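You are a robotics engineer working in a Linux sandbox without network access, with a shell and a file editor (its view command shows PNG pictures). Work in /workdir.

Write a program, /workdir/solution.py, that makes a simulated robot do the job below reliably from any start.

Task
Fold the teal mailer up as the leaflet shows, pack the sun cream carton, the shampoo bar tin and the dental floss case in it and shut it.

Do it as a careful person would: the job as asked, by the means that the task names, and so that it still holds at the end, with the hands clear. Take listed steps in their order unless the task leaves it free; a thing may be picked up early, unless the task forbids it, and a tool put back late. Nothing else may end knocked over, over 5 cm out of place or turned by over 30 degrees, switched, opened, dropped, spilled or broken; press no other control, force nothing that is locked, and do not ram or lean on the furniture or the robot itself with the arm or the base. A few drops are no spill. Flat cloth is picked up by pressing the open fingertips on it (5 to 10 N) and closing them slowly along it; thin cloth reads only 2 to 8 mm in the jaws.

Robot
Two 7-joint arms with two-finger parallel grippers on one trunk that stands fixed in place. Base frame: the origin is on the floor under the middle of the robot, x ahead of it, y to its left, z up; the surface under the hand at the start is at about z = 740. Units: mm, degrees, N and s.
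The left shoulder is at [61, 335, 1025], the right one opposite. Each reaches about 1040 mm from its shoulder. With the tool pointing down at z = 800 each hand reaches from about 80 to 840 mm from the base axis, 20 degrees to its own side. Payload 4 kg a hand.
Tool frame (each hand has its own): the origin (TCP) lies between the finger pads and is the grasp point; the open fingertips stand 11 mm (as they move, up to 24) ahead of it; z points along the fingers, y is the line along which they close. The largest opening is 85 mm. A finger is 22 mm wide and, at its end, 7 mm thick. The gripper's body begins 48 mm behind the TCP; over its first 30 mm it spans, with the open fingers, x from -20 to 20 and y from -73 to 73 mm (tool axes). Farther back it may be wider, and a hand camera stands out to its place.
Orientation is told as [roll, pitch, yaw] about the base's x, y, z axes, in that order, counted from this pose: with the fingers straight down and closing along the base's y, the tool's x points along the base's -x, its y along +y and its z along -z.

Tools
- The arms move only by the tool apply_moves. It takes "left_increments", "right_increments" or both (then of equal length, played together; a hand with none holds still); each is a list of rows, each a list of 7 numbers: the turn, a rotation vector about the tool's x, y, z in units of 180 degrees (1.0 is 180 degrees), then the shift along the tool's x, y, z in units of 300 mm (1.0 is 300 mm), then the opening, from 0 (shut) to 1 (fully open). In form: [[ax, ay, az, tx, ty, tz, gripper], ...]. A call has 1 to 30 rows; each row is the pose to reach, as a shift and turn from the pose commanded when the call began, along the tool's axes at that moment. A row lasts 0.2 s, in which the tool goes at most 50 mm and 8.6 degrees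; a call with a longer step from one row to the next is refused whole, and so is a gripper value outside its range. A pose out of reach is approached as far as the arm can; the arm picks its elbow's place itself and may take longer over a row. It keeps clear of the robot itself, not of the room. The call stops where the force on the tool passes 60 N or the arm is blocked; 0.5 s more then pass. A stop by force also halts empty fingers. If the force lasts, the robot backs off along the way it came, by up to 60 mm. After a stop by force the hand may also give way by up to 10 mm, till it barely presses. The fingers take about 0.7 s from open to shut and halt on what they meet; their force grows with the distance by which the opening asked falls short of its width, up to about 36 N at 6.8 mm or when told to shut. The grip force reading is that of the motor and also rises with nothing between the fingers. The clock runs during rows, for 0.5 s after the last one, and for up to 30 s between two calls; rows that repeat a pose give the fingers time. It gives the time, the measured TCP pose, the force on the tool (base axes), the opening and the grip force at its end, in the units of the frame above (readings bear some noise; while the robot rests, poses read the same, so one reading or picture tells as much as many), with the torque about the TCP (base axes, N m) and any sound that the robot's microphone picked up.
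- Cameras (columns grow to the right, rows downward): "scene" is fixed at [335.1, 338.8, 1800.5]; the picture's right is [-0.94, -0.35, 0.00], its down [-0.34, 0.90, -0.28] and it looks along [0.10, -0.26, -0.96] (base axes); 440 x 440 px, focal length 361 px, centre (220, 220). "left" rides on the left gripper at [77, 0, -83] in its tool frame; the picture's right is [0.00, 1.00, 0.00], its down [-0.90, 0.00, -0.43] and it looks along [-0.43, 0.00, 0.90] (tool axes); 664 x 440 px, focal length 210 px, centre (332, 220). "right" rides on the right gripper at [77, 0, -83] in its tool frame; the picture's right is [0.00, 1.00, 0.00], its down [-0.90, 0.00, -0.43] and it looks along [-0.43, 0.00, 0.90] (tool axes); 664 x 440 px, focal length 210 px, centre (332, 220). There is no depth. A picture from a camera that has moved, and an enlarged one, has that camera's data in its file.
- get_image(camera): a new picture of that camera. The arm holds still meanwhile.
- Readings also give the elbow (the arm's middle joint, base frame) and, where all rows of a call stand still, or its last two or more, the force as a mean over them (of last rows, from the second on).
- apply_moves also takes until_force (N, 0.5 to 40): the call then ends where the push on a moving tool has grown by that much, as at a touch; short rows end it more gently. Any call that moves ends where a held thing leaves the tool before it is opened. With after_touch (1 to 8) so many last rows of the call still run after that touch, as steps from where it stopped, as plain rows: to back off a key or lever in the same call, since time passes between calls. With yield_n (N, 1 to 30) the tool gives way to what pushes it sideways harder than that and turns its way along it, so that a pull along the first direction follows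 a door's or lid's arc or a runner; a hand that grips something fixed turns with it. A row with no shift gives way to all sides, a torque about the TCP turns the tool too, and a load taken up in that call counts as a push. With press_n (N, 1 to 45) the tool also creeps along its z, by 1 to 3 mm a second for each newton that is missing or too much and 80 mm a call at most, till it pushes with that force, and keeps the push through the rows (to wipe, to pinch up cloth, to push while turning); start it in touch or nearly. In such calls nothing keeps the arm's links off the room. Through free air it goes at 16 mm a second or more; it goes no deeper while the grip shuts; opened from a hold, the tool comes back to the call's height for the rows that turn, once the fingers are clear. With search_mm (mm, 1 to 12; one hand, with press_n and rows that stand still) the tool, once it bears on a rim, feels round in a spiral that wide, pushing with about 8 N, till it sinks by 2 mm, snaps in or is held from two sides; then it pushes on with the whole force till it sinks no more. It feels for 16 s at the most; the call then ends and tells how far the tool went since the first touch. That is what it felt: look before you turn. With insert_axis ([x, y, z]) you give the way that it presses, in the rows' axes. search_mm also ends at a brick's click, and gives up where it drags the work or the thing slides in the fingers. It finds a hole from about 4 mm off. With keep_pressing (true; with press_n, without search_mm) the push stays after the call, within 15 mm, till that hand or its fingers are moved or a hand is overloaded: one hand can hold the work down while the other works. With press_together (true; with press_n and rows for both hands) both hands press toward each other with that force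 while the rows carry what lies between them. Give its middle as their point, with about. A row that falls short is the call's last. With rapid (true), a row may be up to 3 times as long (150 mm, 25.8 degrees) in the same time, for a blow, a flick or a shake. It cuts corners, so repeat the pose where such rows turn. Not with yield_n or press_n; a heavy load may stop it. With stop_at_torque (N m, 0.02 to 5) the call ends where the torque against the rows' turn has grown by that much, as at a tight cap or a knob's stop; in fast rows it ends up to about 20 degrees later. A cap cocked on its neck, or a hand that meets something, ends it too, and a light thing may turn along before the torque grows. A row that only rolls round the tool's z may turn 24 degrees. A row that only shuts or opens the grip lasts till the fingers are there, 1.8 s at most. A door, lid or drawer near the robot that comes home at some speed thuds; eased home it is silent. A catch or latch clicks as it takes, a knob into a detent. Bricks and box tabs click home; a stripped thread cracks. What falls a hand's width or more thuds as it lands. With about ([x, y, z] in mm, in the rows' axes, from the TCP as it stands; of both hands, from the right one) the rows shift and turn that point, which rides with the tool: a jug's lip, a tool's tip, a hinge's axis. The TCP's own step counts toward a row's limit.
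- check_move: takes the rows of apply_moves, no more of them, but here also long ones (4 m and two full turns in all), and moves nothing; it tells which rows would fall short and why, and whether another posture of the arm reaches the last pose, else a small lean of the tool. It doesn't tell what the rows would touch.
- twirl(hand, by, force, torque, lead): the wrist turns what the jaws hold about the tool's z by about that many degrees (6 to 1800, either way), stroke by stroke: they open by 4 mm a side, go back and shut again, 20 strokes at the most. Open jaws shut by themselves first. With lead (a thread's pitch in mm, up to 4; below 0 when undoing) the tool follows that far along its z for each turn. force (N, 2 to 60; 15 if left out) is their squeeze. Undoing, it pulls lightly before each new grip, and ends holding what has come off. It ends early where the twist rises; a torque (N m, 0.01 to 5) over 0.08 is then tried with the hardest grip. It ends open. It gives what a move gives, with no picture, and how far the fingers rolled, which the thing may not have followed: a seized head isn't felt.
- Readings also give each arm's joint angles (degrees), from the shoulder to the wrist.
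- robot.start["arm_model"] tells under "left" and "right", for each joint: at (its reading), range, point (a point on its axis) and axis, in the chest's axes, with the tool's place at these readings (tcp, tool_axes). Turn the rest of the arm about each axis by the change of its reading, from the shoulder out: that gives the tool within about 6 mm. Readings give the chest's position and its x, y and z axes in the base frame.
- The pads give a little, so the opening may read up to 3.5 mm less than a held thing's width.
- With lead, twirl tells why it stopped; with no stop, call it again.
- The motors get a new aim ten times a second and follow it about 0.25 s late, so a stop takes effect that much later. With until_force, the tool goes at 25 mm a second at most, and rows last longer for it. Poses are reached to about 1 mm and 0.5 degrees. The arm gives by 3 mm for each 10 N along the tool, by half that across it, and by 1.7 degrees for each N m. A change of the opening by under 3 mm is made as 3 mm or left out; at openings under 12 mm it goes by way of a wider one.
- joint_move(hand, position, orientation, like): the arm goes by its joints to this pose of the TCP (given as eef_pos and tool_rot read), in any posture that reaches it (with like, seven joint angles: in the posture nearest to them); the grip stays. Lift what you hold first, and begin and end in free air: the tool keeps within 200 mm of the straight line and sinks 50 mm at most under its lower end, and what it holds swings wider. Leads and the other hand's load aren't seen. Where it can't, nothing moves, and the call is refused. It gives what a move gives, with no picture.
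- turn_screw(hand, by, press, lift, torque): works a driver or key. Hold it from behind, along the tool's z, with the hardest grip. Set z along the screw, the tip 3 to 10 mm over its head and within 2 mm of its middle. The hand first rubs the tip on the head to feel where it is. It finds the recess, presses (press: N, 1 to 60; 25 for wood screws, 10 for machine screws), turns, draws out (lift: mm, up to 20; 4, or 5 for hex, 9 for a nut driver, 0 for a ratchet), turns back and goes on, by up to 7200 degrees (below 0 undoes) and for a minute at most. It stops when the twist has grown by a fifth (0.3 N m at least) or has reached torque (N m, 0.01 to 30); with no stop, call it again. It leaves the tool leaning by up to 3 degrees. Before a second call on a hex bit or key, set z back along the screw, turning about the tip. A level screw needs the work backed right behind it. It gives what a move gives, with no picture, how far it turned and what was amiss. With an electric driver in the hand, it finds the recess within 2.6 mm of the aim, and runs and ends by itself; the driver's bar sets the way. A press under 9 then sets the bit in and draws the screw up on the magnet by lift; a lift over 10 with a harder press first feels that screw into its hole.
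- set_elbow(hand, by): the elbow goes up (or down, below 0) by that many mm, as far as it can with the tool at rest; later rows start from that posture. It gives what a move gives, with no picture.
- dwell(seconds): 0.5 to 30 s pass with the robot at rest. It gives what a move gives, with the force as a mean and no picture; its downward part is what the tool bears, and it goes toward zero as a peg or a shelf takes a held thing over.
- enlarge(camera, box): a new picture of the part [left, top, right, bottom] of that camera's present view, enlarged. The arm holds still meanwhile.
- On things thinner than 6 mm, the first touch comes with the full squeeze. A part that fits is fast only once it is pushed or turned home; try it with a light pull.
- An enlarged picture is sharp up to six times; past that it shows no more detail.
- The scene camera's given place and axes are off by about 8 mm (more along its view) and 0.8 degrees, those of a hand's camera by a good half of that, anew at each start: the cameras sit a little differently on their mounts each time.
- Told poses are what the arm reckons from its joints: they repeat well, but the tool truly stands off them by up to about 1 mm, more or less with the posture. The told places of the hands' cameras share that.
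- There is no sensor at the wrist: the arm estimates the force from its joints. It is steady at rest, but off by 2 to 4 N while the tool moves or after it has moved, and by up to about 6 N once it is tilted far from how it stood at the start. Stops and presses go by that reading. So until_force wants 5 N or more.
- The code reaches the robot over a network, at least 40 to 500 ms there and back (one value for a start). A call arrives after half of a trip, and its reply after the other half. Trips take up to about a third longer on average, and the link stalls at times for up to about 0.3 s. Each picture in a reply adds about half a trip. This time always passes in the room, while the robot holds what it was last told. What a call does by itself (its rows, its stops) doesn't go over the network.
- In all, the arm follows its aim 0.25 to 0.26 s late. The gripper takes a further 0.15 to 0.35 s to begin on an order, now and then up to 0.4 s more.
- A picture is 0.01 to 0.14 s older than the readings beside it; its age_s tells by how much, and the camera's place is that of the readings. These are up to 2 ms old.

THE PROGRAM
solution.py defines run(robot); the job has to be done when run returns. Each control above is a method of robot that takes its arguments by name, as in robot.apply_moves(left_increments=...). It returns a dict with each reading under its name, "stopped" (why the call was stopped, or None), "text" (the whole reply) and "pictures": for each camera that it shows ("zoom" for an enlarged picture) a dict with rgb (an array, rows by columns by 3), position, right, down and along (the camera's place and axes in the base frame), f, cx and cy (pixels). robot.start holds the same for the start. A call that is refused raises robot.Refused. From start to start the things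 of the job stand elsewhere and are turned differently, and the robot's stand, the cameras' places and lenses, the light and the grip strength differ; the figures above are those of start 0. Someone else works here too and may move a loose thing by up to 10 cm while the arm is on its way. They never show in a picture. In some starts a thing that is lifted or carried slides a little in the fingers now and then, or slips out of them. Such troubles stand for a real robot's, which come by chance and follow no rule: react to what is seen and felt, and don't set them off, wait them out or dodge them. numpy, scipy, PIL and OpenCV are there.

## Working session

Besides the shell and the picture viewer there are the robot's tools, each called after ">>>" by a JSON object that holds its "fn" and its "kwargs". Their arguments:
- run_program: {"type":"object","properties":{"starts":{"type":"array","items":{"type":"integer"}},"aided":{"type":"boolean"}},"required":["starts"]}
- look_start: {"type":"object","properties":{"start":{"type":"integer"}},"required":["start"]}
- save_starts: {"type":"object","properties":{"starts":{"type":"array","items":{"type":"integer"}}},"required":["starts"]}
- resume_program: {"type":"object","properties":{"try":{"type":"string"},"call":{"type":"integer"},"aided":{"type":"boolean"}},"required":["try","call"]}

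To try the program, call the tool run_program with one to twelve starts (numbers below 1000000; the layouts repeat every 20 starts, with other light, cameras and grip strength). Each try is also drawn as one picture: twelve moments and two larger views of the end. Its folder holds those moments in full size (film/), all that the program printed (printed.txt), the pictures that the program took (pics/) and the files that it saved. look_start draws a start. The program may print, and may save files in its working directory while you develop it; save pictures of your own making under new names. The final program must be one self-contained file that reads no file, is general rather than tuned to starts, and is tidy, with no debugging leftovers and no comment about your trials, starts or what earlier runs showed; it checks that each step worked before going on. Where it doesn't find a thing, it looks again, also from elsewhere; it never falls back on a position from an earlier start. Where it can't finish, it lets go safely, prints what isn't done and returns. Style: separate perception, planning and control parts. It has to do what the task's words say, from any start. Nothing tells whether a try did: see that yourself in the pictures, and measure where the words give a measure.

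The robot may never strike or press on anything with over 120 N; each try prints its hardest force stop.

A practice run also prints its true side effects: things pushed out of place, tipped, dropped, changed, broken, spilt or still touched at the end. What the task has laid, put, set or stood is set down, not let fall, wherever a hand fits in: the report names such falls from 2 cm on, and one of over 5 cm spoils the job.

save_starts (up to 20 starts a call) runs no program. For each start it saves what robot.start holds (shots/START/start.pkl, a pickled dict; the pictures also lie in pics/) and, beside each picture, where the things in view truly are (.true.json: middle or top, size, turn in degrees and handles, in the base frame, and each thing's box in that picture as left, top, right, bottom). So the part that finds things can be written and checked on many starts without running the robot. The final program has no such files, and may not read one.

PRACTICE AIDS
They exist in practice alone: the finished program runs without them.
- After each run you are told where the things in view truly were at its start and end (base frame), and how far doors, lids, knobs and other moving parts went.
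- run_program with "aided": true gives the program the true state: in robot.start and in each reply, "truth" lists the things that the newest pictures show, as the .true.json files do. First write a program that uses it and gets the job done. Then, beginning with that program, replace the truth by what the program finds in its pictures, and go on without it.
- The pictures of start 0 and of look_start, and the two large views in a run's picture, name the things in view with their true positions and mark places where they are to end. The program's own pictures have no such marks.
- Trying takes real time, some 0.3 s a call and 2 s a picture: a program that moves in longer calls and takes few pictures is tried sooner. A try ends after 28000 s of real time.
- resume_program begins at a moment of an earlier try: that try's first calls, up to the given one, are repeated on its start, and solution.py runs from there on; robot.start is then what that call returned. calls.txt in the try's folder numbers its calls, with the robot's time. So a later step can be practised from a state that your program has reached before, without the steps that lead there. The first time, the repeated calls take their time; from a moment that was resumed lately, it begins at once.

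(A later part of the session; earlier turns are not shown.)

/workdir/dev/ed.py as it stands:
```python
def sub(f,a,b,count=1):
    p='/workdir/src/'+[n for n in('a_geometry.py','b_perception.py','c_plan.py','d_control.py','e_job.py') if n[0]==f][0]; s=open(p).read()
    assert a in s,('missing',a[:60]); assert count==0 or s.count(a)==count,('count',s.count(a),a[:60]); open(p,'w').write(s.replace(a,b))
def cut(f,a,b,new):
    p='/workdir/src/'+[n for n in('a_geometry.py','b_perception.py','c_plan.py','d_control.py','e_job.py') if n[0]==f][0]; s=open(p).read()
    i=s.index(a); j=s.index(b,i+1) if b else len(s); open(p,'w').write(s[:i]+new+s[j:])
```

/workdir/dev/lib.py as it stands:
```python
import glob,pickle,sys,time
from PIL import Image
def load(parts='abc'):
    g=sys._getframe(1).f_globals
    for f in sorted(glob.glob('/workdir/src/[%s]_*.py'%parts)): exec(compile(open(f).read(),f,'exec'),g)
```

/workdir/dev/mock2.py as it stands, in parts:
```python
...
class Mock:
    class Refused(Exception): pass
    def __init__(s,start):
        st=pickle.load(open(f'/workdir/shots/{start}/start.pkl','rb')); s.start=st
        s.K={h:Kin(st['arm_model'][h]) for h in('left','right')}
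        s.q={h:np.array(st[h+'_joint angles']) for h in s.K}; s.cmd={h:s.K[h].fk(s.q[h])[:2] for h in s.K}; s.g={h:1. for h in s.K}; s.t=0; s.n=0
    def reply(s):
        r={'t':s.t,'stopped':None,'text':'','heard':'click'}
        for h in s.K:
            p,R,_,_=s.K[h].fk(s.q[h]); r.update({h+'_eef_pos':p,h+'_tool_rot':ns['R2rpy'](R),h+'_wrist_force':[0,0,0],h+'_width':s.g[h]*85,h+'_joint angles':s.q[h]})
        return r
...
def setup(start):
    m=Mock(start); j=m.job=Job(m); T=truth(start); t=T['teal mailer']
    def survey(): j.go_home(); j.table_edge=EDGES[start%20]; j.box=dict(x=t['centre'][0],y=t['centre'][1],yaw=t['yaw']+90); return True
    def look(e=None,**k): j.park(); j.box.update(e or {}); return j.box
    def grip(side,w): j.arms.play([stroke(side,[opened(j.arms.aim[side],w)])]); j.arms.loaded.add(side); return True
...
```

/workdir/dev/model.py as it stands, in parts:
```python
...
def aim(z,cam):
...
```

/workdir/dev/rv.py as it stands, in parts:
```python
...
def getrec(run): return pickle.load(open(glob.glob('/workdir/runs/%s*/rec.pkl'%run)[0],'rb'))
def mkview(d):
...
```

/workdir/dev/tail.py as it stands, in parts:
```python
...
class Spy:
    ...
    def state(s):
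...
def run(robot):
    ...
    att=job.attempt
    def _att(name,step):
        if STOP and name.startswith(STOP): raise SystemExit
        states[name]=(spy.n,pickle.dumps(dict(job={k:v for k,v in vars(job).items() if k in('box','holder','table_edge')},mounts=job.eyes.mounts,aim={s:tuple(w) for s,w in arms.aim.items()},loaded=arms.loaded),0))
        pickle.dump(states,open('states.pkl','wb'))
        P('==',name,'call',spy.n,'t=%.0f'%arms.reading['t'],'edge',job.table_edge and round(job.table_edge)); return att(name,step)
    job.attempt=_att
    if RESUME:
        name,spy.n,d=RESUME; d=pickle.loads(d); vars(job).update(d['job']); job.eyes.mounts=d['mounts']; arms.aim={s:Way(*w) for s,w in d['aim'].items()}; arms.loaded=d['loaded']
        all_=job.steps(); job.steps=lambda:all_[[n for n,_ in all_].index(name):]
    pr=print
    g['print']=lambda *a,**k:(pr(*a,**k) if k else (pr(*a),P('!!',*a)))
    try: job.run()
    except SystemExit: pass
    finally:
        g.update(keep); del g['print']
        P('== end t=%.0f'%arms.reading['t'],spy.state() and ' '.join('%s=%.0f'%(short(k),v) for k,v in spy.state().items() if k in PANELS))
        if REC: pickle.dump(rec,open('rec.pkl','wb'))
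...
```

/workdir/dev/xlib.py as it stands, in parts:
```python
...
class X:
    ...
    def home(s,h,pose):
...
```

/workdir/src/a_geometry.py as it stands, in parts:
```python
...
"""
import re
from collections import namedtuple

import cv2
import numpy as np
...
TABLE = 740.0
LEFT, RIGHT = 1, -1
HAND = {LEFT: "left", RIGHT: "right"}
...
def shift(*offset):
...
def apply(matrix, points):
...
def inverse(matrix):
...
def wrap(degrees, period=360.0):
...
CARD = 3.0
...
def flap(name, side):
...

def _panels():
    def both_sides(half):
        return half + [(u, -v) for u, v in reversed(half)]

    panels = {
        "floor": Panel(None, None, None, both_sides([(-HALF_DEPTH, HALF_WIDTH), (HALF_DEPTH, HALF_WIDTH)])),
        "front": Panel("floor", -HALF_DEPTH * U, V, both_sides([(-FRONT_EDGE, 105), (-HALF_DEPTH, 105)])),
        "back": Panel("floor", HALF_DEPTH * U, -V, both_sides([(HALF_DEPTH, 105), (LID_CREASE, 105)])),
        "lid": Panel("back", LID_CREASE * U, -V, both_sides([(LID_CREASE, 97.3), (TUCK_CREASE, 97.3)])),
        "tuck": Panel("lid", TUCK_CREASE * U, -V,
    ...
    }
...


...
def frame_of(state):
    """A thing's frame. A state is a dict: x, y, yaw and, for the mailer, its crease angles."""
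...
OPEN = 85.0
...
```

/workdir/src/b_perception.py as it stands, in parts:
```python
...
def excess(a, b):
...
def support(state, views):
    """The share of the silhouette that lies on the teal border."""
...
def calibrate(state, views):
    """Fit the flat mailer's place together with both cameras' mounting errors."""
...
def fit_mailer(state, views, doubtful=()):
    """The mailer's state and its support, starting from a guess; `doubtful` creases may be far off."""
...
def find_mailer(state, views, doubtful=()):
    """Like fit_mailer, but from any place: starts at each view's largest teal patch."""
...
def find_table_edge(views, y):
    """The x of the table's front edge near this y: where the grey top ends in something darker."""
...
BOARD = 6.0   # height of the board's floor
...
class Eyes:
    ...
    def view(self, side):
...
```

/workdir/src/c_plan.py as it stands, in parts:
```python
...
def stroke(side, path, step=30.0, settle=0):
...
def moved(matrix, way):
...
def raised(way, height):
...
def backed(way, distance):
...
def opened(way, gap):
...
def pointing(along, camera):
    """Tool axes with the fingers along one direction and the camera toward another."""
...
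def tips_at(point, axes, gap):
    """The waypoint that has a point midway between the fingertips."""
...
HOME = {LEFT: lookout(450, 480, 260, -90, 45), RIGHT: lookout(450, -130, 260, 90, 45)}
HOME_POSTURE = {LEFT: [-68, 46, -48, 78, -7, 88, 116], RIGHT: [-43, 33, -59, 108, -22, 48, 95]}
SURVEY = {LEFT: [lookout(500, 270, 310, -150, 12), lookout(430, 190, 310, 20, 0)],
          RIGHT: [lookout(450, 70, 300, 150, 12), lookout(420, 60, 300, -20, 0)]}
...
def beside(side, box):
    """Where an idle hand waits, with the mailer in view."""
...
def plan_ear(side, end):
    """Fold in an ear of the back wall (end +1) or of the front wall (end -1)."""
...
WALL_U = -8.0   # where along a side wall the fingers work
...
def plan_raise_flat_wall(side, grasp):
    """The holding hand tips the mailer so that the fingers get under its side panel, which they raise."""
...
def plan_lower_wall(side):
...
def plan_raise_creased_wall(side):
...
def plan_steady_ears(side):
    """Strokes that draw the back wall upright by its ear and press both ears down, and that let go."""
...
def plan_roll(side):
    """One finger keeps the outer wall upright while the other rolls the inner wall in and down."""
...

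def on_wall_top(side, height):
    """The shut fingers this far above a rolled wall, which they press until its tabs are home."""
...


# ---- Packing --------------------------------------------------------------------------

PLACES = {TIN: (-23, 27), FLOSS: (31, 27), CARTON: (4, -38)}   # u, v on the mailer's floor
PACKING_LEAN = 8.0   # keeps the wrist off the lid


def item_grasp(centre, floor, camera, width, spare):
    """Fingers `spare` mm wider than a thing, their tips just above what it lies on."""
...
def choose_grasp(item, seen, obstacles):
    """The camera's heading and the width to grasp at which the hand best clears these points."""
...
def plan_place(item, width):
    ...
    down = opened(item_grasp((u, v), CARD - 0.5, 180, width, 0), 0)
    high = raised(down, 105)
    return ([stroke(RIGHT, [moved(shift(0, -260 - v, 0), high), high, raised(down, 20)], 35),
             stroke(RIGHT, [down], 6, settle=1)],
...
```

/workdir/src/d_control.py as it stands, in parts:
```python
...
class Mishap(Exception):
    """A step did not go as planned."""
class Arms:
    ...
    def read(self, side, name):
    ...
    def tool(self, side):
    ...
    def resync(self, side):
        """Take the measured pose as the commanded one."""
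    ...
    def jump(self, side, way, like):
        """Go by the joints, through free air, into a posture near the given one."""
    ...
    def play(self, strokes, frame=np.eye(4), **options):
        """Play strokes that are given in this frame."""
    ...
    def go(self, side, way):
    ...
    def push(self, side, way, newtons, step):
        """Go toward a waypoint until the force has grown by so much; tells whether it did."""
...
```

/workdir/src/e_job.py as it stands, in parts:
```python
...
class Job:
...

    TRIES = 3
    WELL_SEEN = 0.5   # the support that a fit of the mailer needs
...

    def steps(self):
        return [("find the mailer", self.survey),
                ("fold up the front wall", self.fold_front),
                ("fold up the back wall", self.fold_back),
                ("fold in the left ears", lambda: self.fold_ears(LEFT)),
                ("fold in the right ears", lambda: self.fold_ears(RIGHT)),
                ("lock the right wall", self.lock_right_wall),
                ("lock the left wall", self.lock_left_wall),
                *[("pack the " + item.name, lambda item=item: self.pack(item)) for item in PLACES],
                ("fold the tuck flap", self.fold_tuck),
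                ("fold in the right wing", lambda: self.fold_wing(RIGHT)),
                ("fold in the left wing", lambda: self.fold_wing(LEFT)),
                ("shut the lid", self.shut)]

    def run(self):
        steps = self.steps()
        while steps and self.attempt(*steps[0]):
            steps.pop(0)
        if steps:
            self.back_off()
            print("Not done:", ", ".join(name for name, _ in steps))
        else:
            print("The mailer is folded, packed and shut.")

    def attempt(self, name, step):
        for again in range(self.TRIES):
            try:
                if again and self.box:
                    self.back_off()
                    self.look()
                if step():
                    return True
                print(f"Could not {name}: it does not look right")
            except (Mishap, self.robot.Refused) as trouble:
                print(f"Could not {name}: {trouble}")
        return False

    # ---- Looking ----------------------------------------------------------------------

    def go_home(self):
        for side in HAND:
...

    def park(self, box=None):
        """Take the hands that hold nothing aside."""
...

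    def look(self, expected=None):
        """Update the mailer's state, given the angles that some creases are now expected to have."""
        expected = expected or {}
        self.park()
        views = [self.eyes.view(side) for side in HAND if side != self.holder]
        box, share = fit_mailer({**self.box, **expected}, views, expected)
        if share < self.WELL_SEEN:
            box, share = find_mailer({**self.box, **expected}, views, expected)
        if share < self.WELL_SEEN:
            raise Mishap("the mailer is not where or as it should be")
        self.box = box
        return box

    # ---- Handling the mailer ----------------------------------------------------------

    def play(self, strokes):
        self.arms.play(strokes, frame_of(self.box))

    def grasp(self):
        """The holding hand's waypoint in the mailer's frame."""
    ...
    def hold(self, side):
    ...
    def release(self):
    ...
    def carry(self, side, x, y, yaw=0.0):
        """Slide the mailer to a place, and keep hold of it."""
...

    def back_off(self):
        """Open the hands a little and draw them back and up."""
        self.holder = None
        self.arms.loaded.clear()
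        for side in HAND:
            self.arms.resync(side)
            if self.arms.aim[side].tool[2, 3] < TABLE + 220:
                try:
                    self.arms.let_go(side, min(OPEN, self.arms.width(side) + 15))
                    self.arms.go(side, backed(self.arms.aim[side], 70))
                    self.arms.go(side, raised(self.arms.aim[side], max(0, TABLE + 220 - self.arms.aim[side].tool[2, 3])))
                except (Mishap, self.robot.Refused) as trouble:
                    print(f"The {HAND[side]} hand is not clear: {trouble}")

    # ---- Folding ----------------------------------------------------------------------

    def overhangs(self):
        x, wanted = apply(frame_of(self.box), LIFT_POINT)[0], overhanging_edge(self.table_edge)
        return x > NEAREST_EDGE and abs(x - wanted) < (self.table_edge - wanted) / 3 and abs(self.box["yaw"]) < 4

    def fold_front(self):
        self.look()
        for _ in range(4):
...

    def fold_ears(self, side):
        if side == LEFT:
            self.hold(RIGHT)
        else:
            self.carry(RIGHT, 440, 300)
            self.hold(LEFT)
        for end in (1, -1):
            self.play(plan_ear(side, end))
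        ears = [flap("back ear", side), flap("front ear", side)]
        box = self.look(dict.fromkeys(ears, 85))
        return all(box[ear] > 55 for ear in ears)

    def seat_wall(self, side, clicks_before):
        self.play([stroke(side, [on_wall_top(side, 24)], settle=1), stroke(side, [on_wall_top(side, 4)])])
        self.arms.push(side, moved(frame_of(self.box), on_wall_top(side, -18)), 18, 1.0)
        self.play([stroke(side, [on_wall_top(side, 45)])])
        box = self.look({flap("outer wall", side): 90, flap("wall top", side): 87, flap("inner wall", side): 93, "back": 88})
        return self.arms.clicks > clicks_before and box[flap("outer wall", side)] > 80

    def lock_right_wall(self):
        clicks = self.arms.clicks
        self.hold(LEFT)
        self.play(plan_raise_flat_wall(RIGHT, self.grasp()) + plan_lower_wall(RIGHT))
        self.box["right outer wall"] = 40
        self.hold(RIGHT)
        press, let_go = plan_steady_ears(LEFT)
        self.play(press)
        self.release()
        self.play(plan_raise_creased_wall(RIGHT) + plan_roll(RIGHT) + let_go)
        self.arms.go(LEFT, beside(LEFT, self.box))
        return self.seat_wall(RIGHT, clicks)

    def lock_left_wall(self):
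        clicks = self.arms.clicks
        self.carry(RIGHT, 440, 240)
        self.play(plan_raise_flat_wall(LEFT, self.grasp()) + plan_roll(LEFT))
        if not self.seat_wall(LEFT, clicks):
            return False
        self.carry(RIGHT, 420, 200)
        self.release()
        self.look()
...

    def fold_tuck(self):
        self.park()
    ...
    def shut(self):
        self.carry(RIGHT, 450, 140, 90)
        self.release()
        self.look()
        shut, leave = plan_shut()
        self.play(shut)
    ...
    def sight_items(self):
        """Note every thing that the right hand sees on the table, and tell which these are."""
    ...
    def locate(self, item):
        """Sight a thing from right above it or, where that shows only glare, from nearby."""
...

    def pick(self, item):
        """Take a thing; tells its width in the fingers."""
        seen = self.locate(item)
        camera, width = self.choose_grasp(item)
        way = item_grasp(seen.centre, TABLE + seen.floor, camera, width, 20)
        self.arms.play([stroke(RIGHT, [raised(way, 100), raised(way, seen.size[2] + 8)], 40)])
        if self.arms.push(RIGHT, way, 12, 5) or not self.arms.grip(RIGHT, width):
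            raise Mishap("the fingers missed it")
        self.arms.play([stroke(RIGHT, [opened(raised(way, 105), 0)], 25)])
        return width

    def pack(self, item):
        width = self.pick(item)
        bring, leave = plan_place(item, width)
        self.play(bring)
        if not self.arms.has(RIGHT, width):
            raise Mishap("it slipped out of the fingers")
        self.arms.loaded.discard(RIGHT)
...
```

View /workdir/runs/036_start6/film.png

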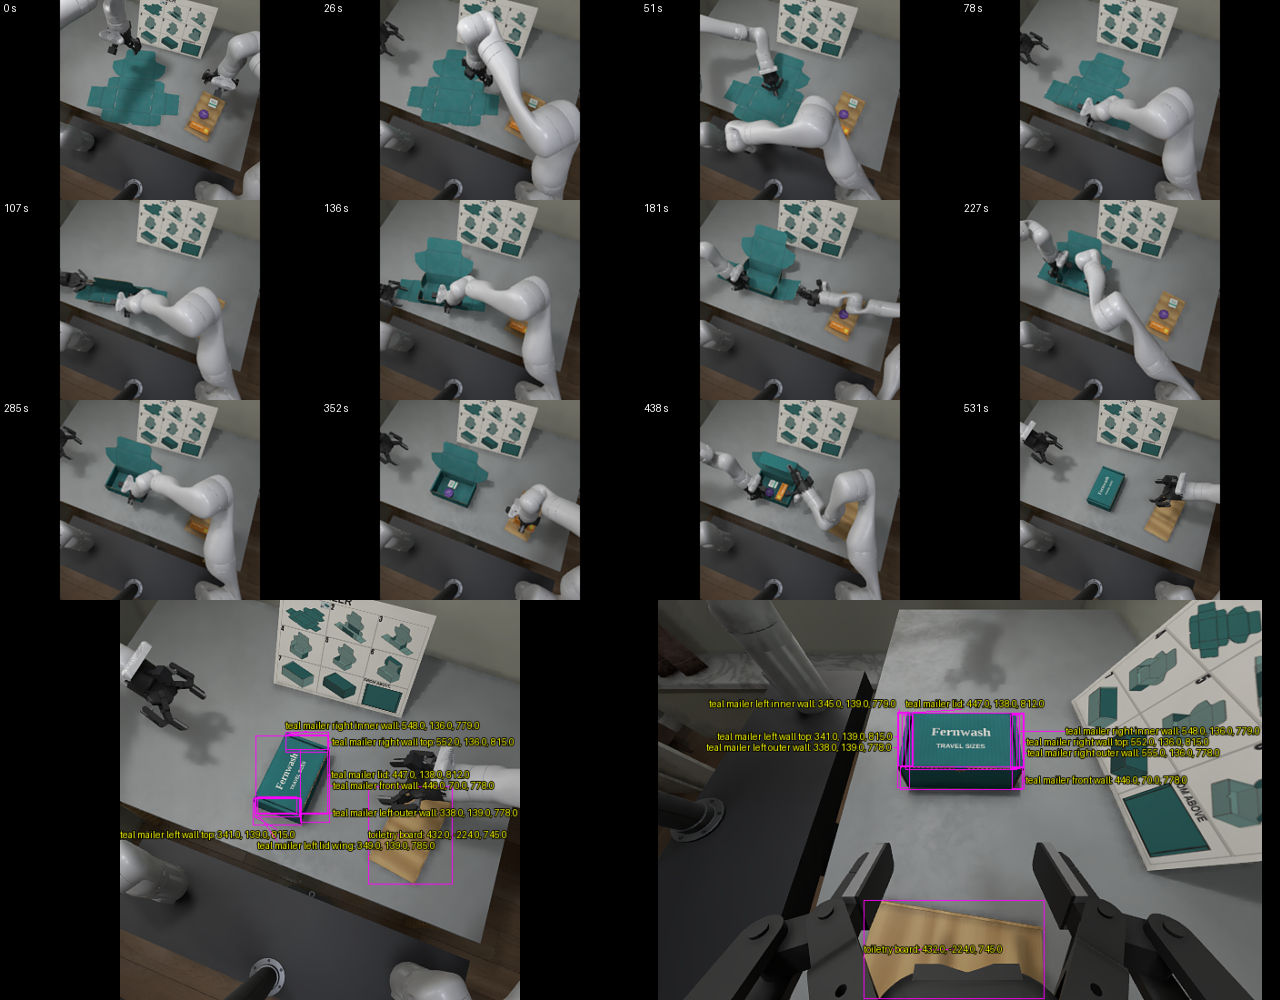

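```bash
cd /workdir/dev; cat > ev.py <<'E'
from rv import *
import rv
def evaluate(runs,prep=None,verbose=False):
    G={}
    for run in runs:
        for i,r in enumerate(getrec(run)):
            if 'guess' not in r or 'x' not in r['guess'] or not r['truth']: continue
            vs=[mkview(d) for d in r['views']]
            if prep: [prep(v) for v in vs]
            b,sh=fit_mailer(r['guess'],vs,r['doubtful']); t=r['truth']; e=apply(inverse(frame_of(t)),[b['x'],b['y'],TABLE])
            ph='flat' if t.get('back',0)<5 else 'open' if t.get('right outer wall',0)<80 else 'one' if t.get('left outer wall',0)<80 else 'box' if abs(t['yaw'])<45 else 'turned'
            G.setdefault(ph,[]).append([e[0],e[1],wrap(b['yaw']-t['yaw']),sh])
            if verbose: print(run,r['views'][-1]['n'],ph,np.round(G[ph][-1],1))
    for k,v in G.items(): v=np.array(v); print('  %-6s n%d mean %s sd %s max %s smin %.2f'%(k,len(v),v.mean(0).round(2),v[:,:3].std(0).round(1),np.abs(v[:,:3]).max(0).round(1),v[:,3].min()))
if __name__=='__main__':
    runs=['035','036_start6','036_start19']
    print('base'); evaluate(runs)
    def p1(v): v.teal_strength=v.rgb[...,1]-v.rgb[...,0]
    print('unclipped'); evaluate(runs,p1)
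    def p2(v): v.teal_strength=np.clip(excess(v.rgb[...,1],v.rgb[...,0]),0,.35)
    print('ratio'); evaluate(runs,p2)
E
python3 ev.py
```

```text
base
  flat   n12 mean [ 0.73 -0.59 -0.13  0.94] sd [0.7 1.  0.4] max [2.  2.4 0.9] smin 0.88
  open   n18 mean [ 1.3  -0.51 -0.01  0.89] sd [0.8 0.8 0.5] max [2.9 1.8 1. ] smin 0.76
  one    n6 mean [ 0.69 -0.17  0.05  0.93] sd [0.5 0.2 0.4] max [1.8 0.6 0.6] smin 0.91
  box    n21 mean [ 2.   -0.85 -0.09  0.87] sd [1.  0.6 0.5] max [3.7 2.1 1.2] smin 0.65
  turned n6 mean [-0.86  0.32 -0.05  0.91] sd [0.5 0.8 0.5] max [1.6 1.3 0.9] smin 0.89
unclipped
  flat   n12 mean [ 0.72 -0.59 -0.13  0.94] sd [0.7 1.  0.4] max [2.  2.4 0.9] smin 0.88
  open   n18 mean [ 1.3  -0.5  -0.01  0.89] sd [0.8 0.8 0.5] max [3.  1.8 1. ] smin 0.75
  one    n6 mean [ 0.65 -0.18  0.03  0.93] sd [0.5 0.2 0.4] max [1.7 0.6 0.6] smin 0.91
  box    n21 mean [ 1.78 -0.85 -0.13  0.87] sd [1.  0.6 0.5] max [3.7 2.3 1.1] smin 0.66
  turned n6 mean [-0.77  0.28 -0.04  0.91] sd [0.4 0.9 0.5] max [1.6 1.3 0.8] smin 0.89
ratio
  flat   n12 mean [ 0.26 -0.58 -0.12  0.92] sd [0.7 0.9 0.4] max [1.6 2.2 0.9] smin 0.86
  open   n18 mean [ 1.16 -0.65 -0.    0.87] sd [0.8 0.8 0.5] max [3.  1.9 1.1] smin 0.76
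  one    n6 mean [ 0.95 -0.36  0.12  0.9 ] sd [0.6 0.2 0.4] max [2.2 0.8 0.8] smin 0.87
  box    n21 mean [ 2.32 -0.96 -0.07  0.86] sd [1.  0.6 0.6] max [4.  2.1 1.4] smin 0.66
  turned n6 mean [-0.72  0.4  -0.06  0.88] sd [0.4 0.8 0.5] max [1.3 1.3 0.8] smin 0.82
```

```bash
cd /workdir/dev; sed -i 's/K=4/K=3/; s/-85/-110/g; s/+170/+220/g' z1.py; python3 z1.py 036_start6 251
```

```text
{'x': (np.float64(425.7), 422.0), 'y': (np.float64(198.7), 200.0), 'yaw': (np.float64(0.5), 0.0), 'back': (np.float64(91.6), 90.3), 'lid': (np.float64(-17.8), -21.2), 'tuck': (np.float64(57.2), 57.0), 'front': (90, 89.8)}
```

View /tmp/m.png

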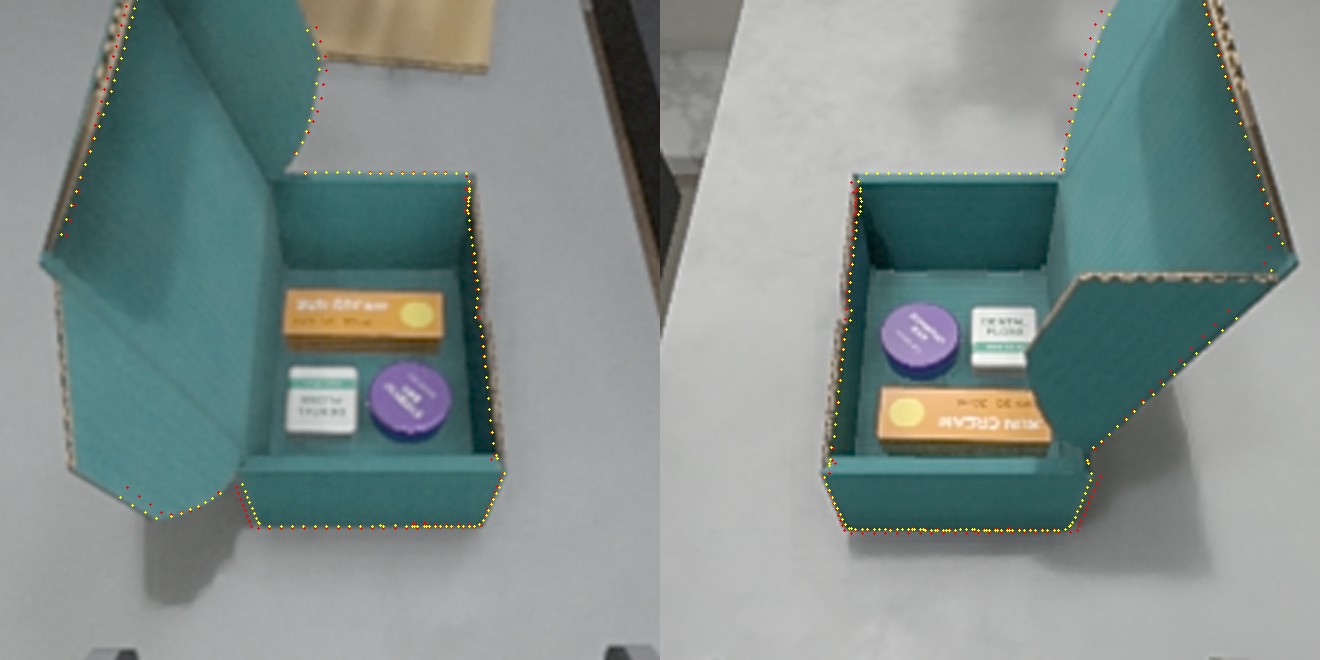

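```bash
cd /workdir/dev; cat > ev2.py <<'E'
from ev import *
import rv,ev
runs=['035','036_start6','036_start19']
oe=rv.outline_errors; rf=rv.refine
rv.outline_errors=lambda st,o:oe(st,o)-st.get('margin',0)
for m,extra in((.5,0),(.5,2)):
    def refine(state,spreads,views,**k):
        sp={**spreads,'margin':m}
        if extra and state.get('back',0)>30: sp={**{n:extra for n in('left wing','right wing','tuck')},**sp}
        return rf(state,sp,views,**k)
    rv.refine=refine; print(m,extra); evaluate(runs)
E
python3 ev2.py
```

```text
0.5 0
  flat   n12 mean [ 0.73 -0.59 -0.13  0.94] sd [0.7 1.1 0.4] max [1.9 2.4 0.9] smin 0.88
  open   n18 mean [ 1.15 -0.63 -0.    0.89] sd [0.8 0.8 0.5] max [2.9 2.5 1. ] smin 0.78
  one    n6 mean [ 0.76 -0.33  0.09  0.93] sd [0.5 0.2 0.4] max [1.7 0.7 0.7] smin 0.91
  box    n21 mean [ 1.82 -0.91 -0.04  0.87] sd [0.9 0.7 0.5] max [3.1 1.9 1.1] smin 0.68
  turned n6 mean [-0.61  0.25  0.01  0.91] sd [0.7 0.8 0.5] max [1.5 1.3 0.9] smin 0.88
0.5 2
  flat   n12 mean [ 0.73 -0.59 -0.13  0.94] sd [0.7 1.1 0.4] max [1.9 2.4 0.9] smin 0.88
  open   n18 mean [ 1.18 -0.6   0.01  0.89] sd [0.8 0.8 0.5] max [2.9 2.3 1. ] smin 0.78
  one    n6 mean [ 0.86 -0.26  0.12  0.93] sd [0.6 0.2 0.4] max [2.  0.7 0.8] smin 0.91
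  box    n21 mean [ 1.81 -0.87 -0.01  0.87] sd [0.9 0.6 0.5] max [3.2 1.8 1.1] smin 0.68
  turned n6 mean [-0.61  0.25  0.01  0.91] sd [0.7 0.8 0.5] max [1.5 1.3 0.9] smin 0.88
```

```bash
cd /workdir/dev && python3 - <<'E'
from ed import *
sub('c','''    high = raised(down, 105)
    return ([stroke(RIGHT, [moved(shift(0, -260 - v, 0), high), high, raised(down, 20)], 35),''','''    outside = [moved(shift(0, out - v, height), down) for out, height in ((-260, CARRY_HEIGHT + BOARD), (-190, 92))]
    return ([stroke(RIGHT, [*outside, raised(down, 92), raised(down, 20)]),''')
sub('c','''PACKING_LEAN = 8.0   # keeps the wrist off the lid
''','''PACKING_LEAN = 8.0    # keeps the wrist off the lid
CARRY_HEIGHT = 32.0   # clears the other things
''')
cut('c','def on_wall_top','# ---- Packing','''def on_wall_top(side, u, height):
    """The shut fingers this far above a rolled wall, which they press until its tabs are home."""
    return tips_at([u, side * 104, 76 + height], pointing(-W, U), 0)


''')
cut('e','    TRIES = 3','    def __init__','''    TRIES = 4
    WELL_SEEN = 0.45   # the support that a fit of the mailer needs

''')
cut('e','    def steps(self)','    # ---- Looking','''    def steps(self):
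        """Each step's name, its method and the creases that it bends."""
        steps = [("find the mailer", self.survey, []),
                 ("fold up the front wall", self.fold_front, ["front"]),
                 ("fold up the back wall", self.fold_back, ["back", "lid"])]
        steps += [(f"fold in the {HAND[side]} ears", partial(self.fold_ears, side), ears(side)) for side in (LEFT, RIGHT)]
        steps += [(f"lock the {HAND[side]} wall", partial(self.lock_wall, side), wall(side)) for side in (RIGHT, LEFT)]
        steps += [("slide the mailer over for packing", self.make_ready, [])]
        steps += [(f"pack the {item.name}", partial(self.pack, item), []) for item in PLACES]
        steps += [("fold the tuck flap", self.fold_tuck, ["tuck"])]
        steps += [(f"fold in the {HAND[side]} wing", partial(self.fold_wing, side), [flap("wing", side)])
                  for side in (RIGHT, LEFT)]
        return steps + [("shut the lid", self.shut, ["lid", "tuck"])]

    def run(self):
        steps = self.steps()
        while steps and self.attempt(*steps[0]):
            steps.pop(0)
        if steps:
            self.back_off()
            print("Not done:", ", ".join(name for name, _, _ in steps))
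        else:
            print("The mailer is folded, packed and shut.")

    def attempt(self, name, step, creases):
        for again in range(self.TRIES):
            try:
                if again and self.box:
                    self.back_off()
                    self.look({crease: self.box.get(crease, 0) for crease in creases})
                if step():
                    return True
                print(f"Could not {name}: it does not look right")
            except (Mishap, self.robot.Refused) as trouble:
                print(f"Could not {name}: {trouble}")
        return False

''')
cut('e','    def go_home','    def park','''    def look_around(self):
        """Views of the table's middle from all sides."""
        views = []
        for side in HAND:
            for way in [*SURVEY[side], HOME[side]]:
                self.arms.go(side, way)
                views.append(self.eyes.view(side))
        return views

    def survey(self):
        """Find the flat mailer and the table's edge, and calibrate the cameras on the mailer."""
        for side in HAND:
            self.arms.jump(side, HOME[side], HOME_POSTURE[side])
        views = self.look_around()
        box, _ = find_mailer({}, views)
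        if not box:
            return False
        box, mounts = calibrate(box, views)
        self.table_edge = find_table_edge(views, box["y"])
        if support(box, views) > 0.75 and self.table_edge:
            self.box, self.eyes.mounts = box, mounts
        return bool(self.box)

''')
cut('e','    def look(self','    # ---- Handling','''    def look(self, expected=None):
        """Update the mailer's state, given the angles that some creases are now expected to have."""
        expected = expected or {}
        guess = {**self.box, **expected}
        self.park()
        views = [self.eyes.view(side) for side in HAND if side != self.holder]
        box, share = fit_mailer(guess, views, expected)
        if share < self.WELL_SEEN:
            box, share = find_mailer(guess, views, expected)
        if share < self.WELL_SEEN and not self.holder:
            box, share = find_mailer(guess, self.look_around(), [*expected, "back", "lid"])
        if share < self.WELL_SEEN:
            raise Mishap("the mailer is not where or as it should be")
        self.box = box
        return box

''')
cut('e','    def back_off','    # ---- Folding','''    def back_off(self):
        """Set down what is carried, open the hands a little and draw them back and up."""
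        carrying = {side for side in self.arms.loaded if self.arms.width(side) > 3 * CARD}
        self.holder = None
        self.arms.loaded.clear()
        for side in HAND:
            self.arms.resync(side)
            if self.height(side) > 220:
                continue
            try:
                if side in carrying and self.arms.read(side, "finger_force") > 10:
                    self.arms.push(side, raised(self.arms.aim[side], 24 - self.height(side) - 20), 8, 4)
                self.arms.let_go(side, min(OPEN, self.arms.width(side) + 12))
                self.arms.go(side, backed(self.arms.aim[side], 70))
                self.arms.go(side, raised(self.arms.aim[side], max(0, 240 - self.height(side))))
            except (Mishap, self.robot.Refused) as trouble:
                print(f"The {HAND[side]} hand is not clear: {trouble}")

    def height(self, side):
        return self.arms.aim[side].tool[2, 3] - TABLE

''')
cut('e','    def fold_ears','    def fold_tuck','''    def fold_ears(self, side):
        if side == RIGHT:
            self.carry(self.holder or LEFT, 440, 300)
        self.hold(-side)
        self.play(plan_ear(side, 1) + plan_ear(side, -1))
        box = self.look(dict.fromkeys(ears(side), 85))
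        return all(box[ear] > 55 for ear in ears(side))

    def roll_right_wall(self):
        """The first wall also has to draw the back wall upright, for which the left hand steadies it."""
        if self.box.get("right outer wall", 0) < 20:
            self.hold(LEFT)
            self.play(plan_raise_flat_wall(RIGHT, self.grasp()) + plan_lower_wall(RIGHT))
            self.box["right outer wall"] = 40
        self.hold(RIGHT)
        press, let_go = plan_steady_ears(LEFT)
        self.play(press)
        self.release()
        self.play(plan_raise_creased_wall(RIGHT) + plan_roll(RIGHT) + let_go)
        self.arms.go(LEFT, beside(LEFT, self.box))

    def roll_left_wall(self):
        self.carry(RIGHT, 440, 240)
        flat = self.box.get("left outer wall", 0) < 20
        self.play((plan_raise_flat_wall(LEFT, self.grasp()) if flat else plan_raise_creased_wall(LEFT)) + plan_roll(LEFT))

    def lock_wall(self, side):
        outer, clicks = wall(side)[0], self.arms.clicks
        if self.box.get(outer, 0) < 80:
            self.roll_left_wall() if side == LEFT else self.roll_right_wall()
        for u in (WALL_U, -38, 30):
            self.play([stroke(side, [on_wall_top(side, u, 24)], settle=1), stroke(side, [on_wall_top(side, u, 4)])])
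            self.arms.push(side, moved(frame_of(self.box), on_wall_top(side, u, -18)), 19, 1.0)
            self.play([stroke(side, [on_wall_top(side, u, 45)])])
            if self.arms.clicks - clicks >= 2:
                break
        box = self.look({**dict.fromkeys(wall(side), 90), "back": 88})
        return all(box[crease] > 75 for crease in wall(side))

    def make_ready(self):
        self.carry(RIGHT, 420, 200)
        self.release()
        box = self.look()
        return np.hypot(box["x"] - 420, box["y"] - 200) < 30 and abs(box["yaw"]) < 10

''')
sub('e','''        self.park()
        self.hold(LEFT)
        take''','''        self.look()
        self.hold(LEFT)
        take''')
sub('e','''        self.carry(RIGHT, 450, 140, 90)
        self.release()
        self.look()
        shut''','''        if self.box["lid"] < 0:
            self.carry(RIGHT, 450, 140, 90)
            self.release()
            self.look()
        shut''')
cut('e','    def pick(self','    def pack(','''    def pick(self, item):
        """Take a thing, once a last look from close by shows it still there; tells its width in the fingers."""
        for _ in range(3):
            seen = self.locate(item)
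            camera, width = self.choose_grasp(item)
            way = item_grasp(seen.centre, TABLE + seen.floor, camera, width, 20)
            self.arms.play([stroke(RIGHT, [opened(raised(way, 100), OPEN)], 40)])
            if item not in self.sight_items() or np.linalg.norm(self.items[item].centre - seen.centre) < 10:
                break
        self.arms.play([stroke(RIGHT, [raised(way, seen.size[2] + 8)], settle=1)])
        if self.arms.push(RIGHT, way, 12, 5) or not self.arms.grip(RIGHT, width):
            raise Mishap("the fingers missed it")
        from_mailer = np.linalg.norm(seen.centre - [self.box["x"], self.box["y"]]) < 200
        self.arms.play([stroke(RIGHT, [opened(raised(way, 92 if from_mailer else CARRY_HEIGHT), 0)], 20)])
        return width

''')
sub('a','import re\nfrom collections import namedtuple\n','import re\nfrom collections import namedtuple\nfrom functools import partial\n')
sub('a','''def _panels():''','''def ears(side):
    return [flap("back ear", side), flap("front ear", side)]


def wall(side):
    return [flap("outer wall", side), flap("wall top", side), flap("inner wall", side)]


def _panels():''')
E
sed -i 's/def _att(name,step):/def _att(name,*a):/; s/return att(name,step)/return att(name,*a)/; s/\[n for n,_ in all_\]/[n[0] for n in all_]/' tail.py
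sed -i "s/def survey(): j.go_home();/def survey(): [j.arms.jump(s,HOME[s],HOME_POSTURE[s]) for s in HAND];/; s/'heard':'click'/'heard':'click click'/" mock2.py
python3 mock2.py 16 15 | grep -v "table -17\|box 8 left back\|shut/park (12) box" | cut -c1-150; python3 mk.py
```

```text
start 16
The mailer is folded, packed and shut.
204 calls 364 s
start 15
The mailer is folded, packed and shut.
204 calls 364 s
07:21:53 1553 lines
```

```bash
cd /workdir/dev && python3 - <<'E'
from ed import *
sub('e',"if item not in self.sight_items() or np.linalg.norm","if item in self.sight_items() and np.linalg.norm")
E
python3 mk.py
```

```text
07:22:05 1553 lines
```

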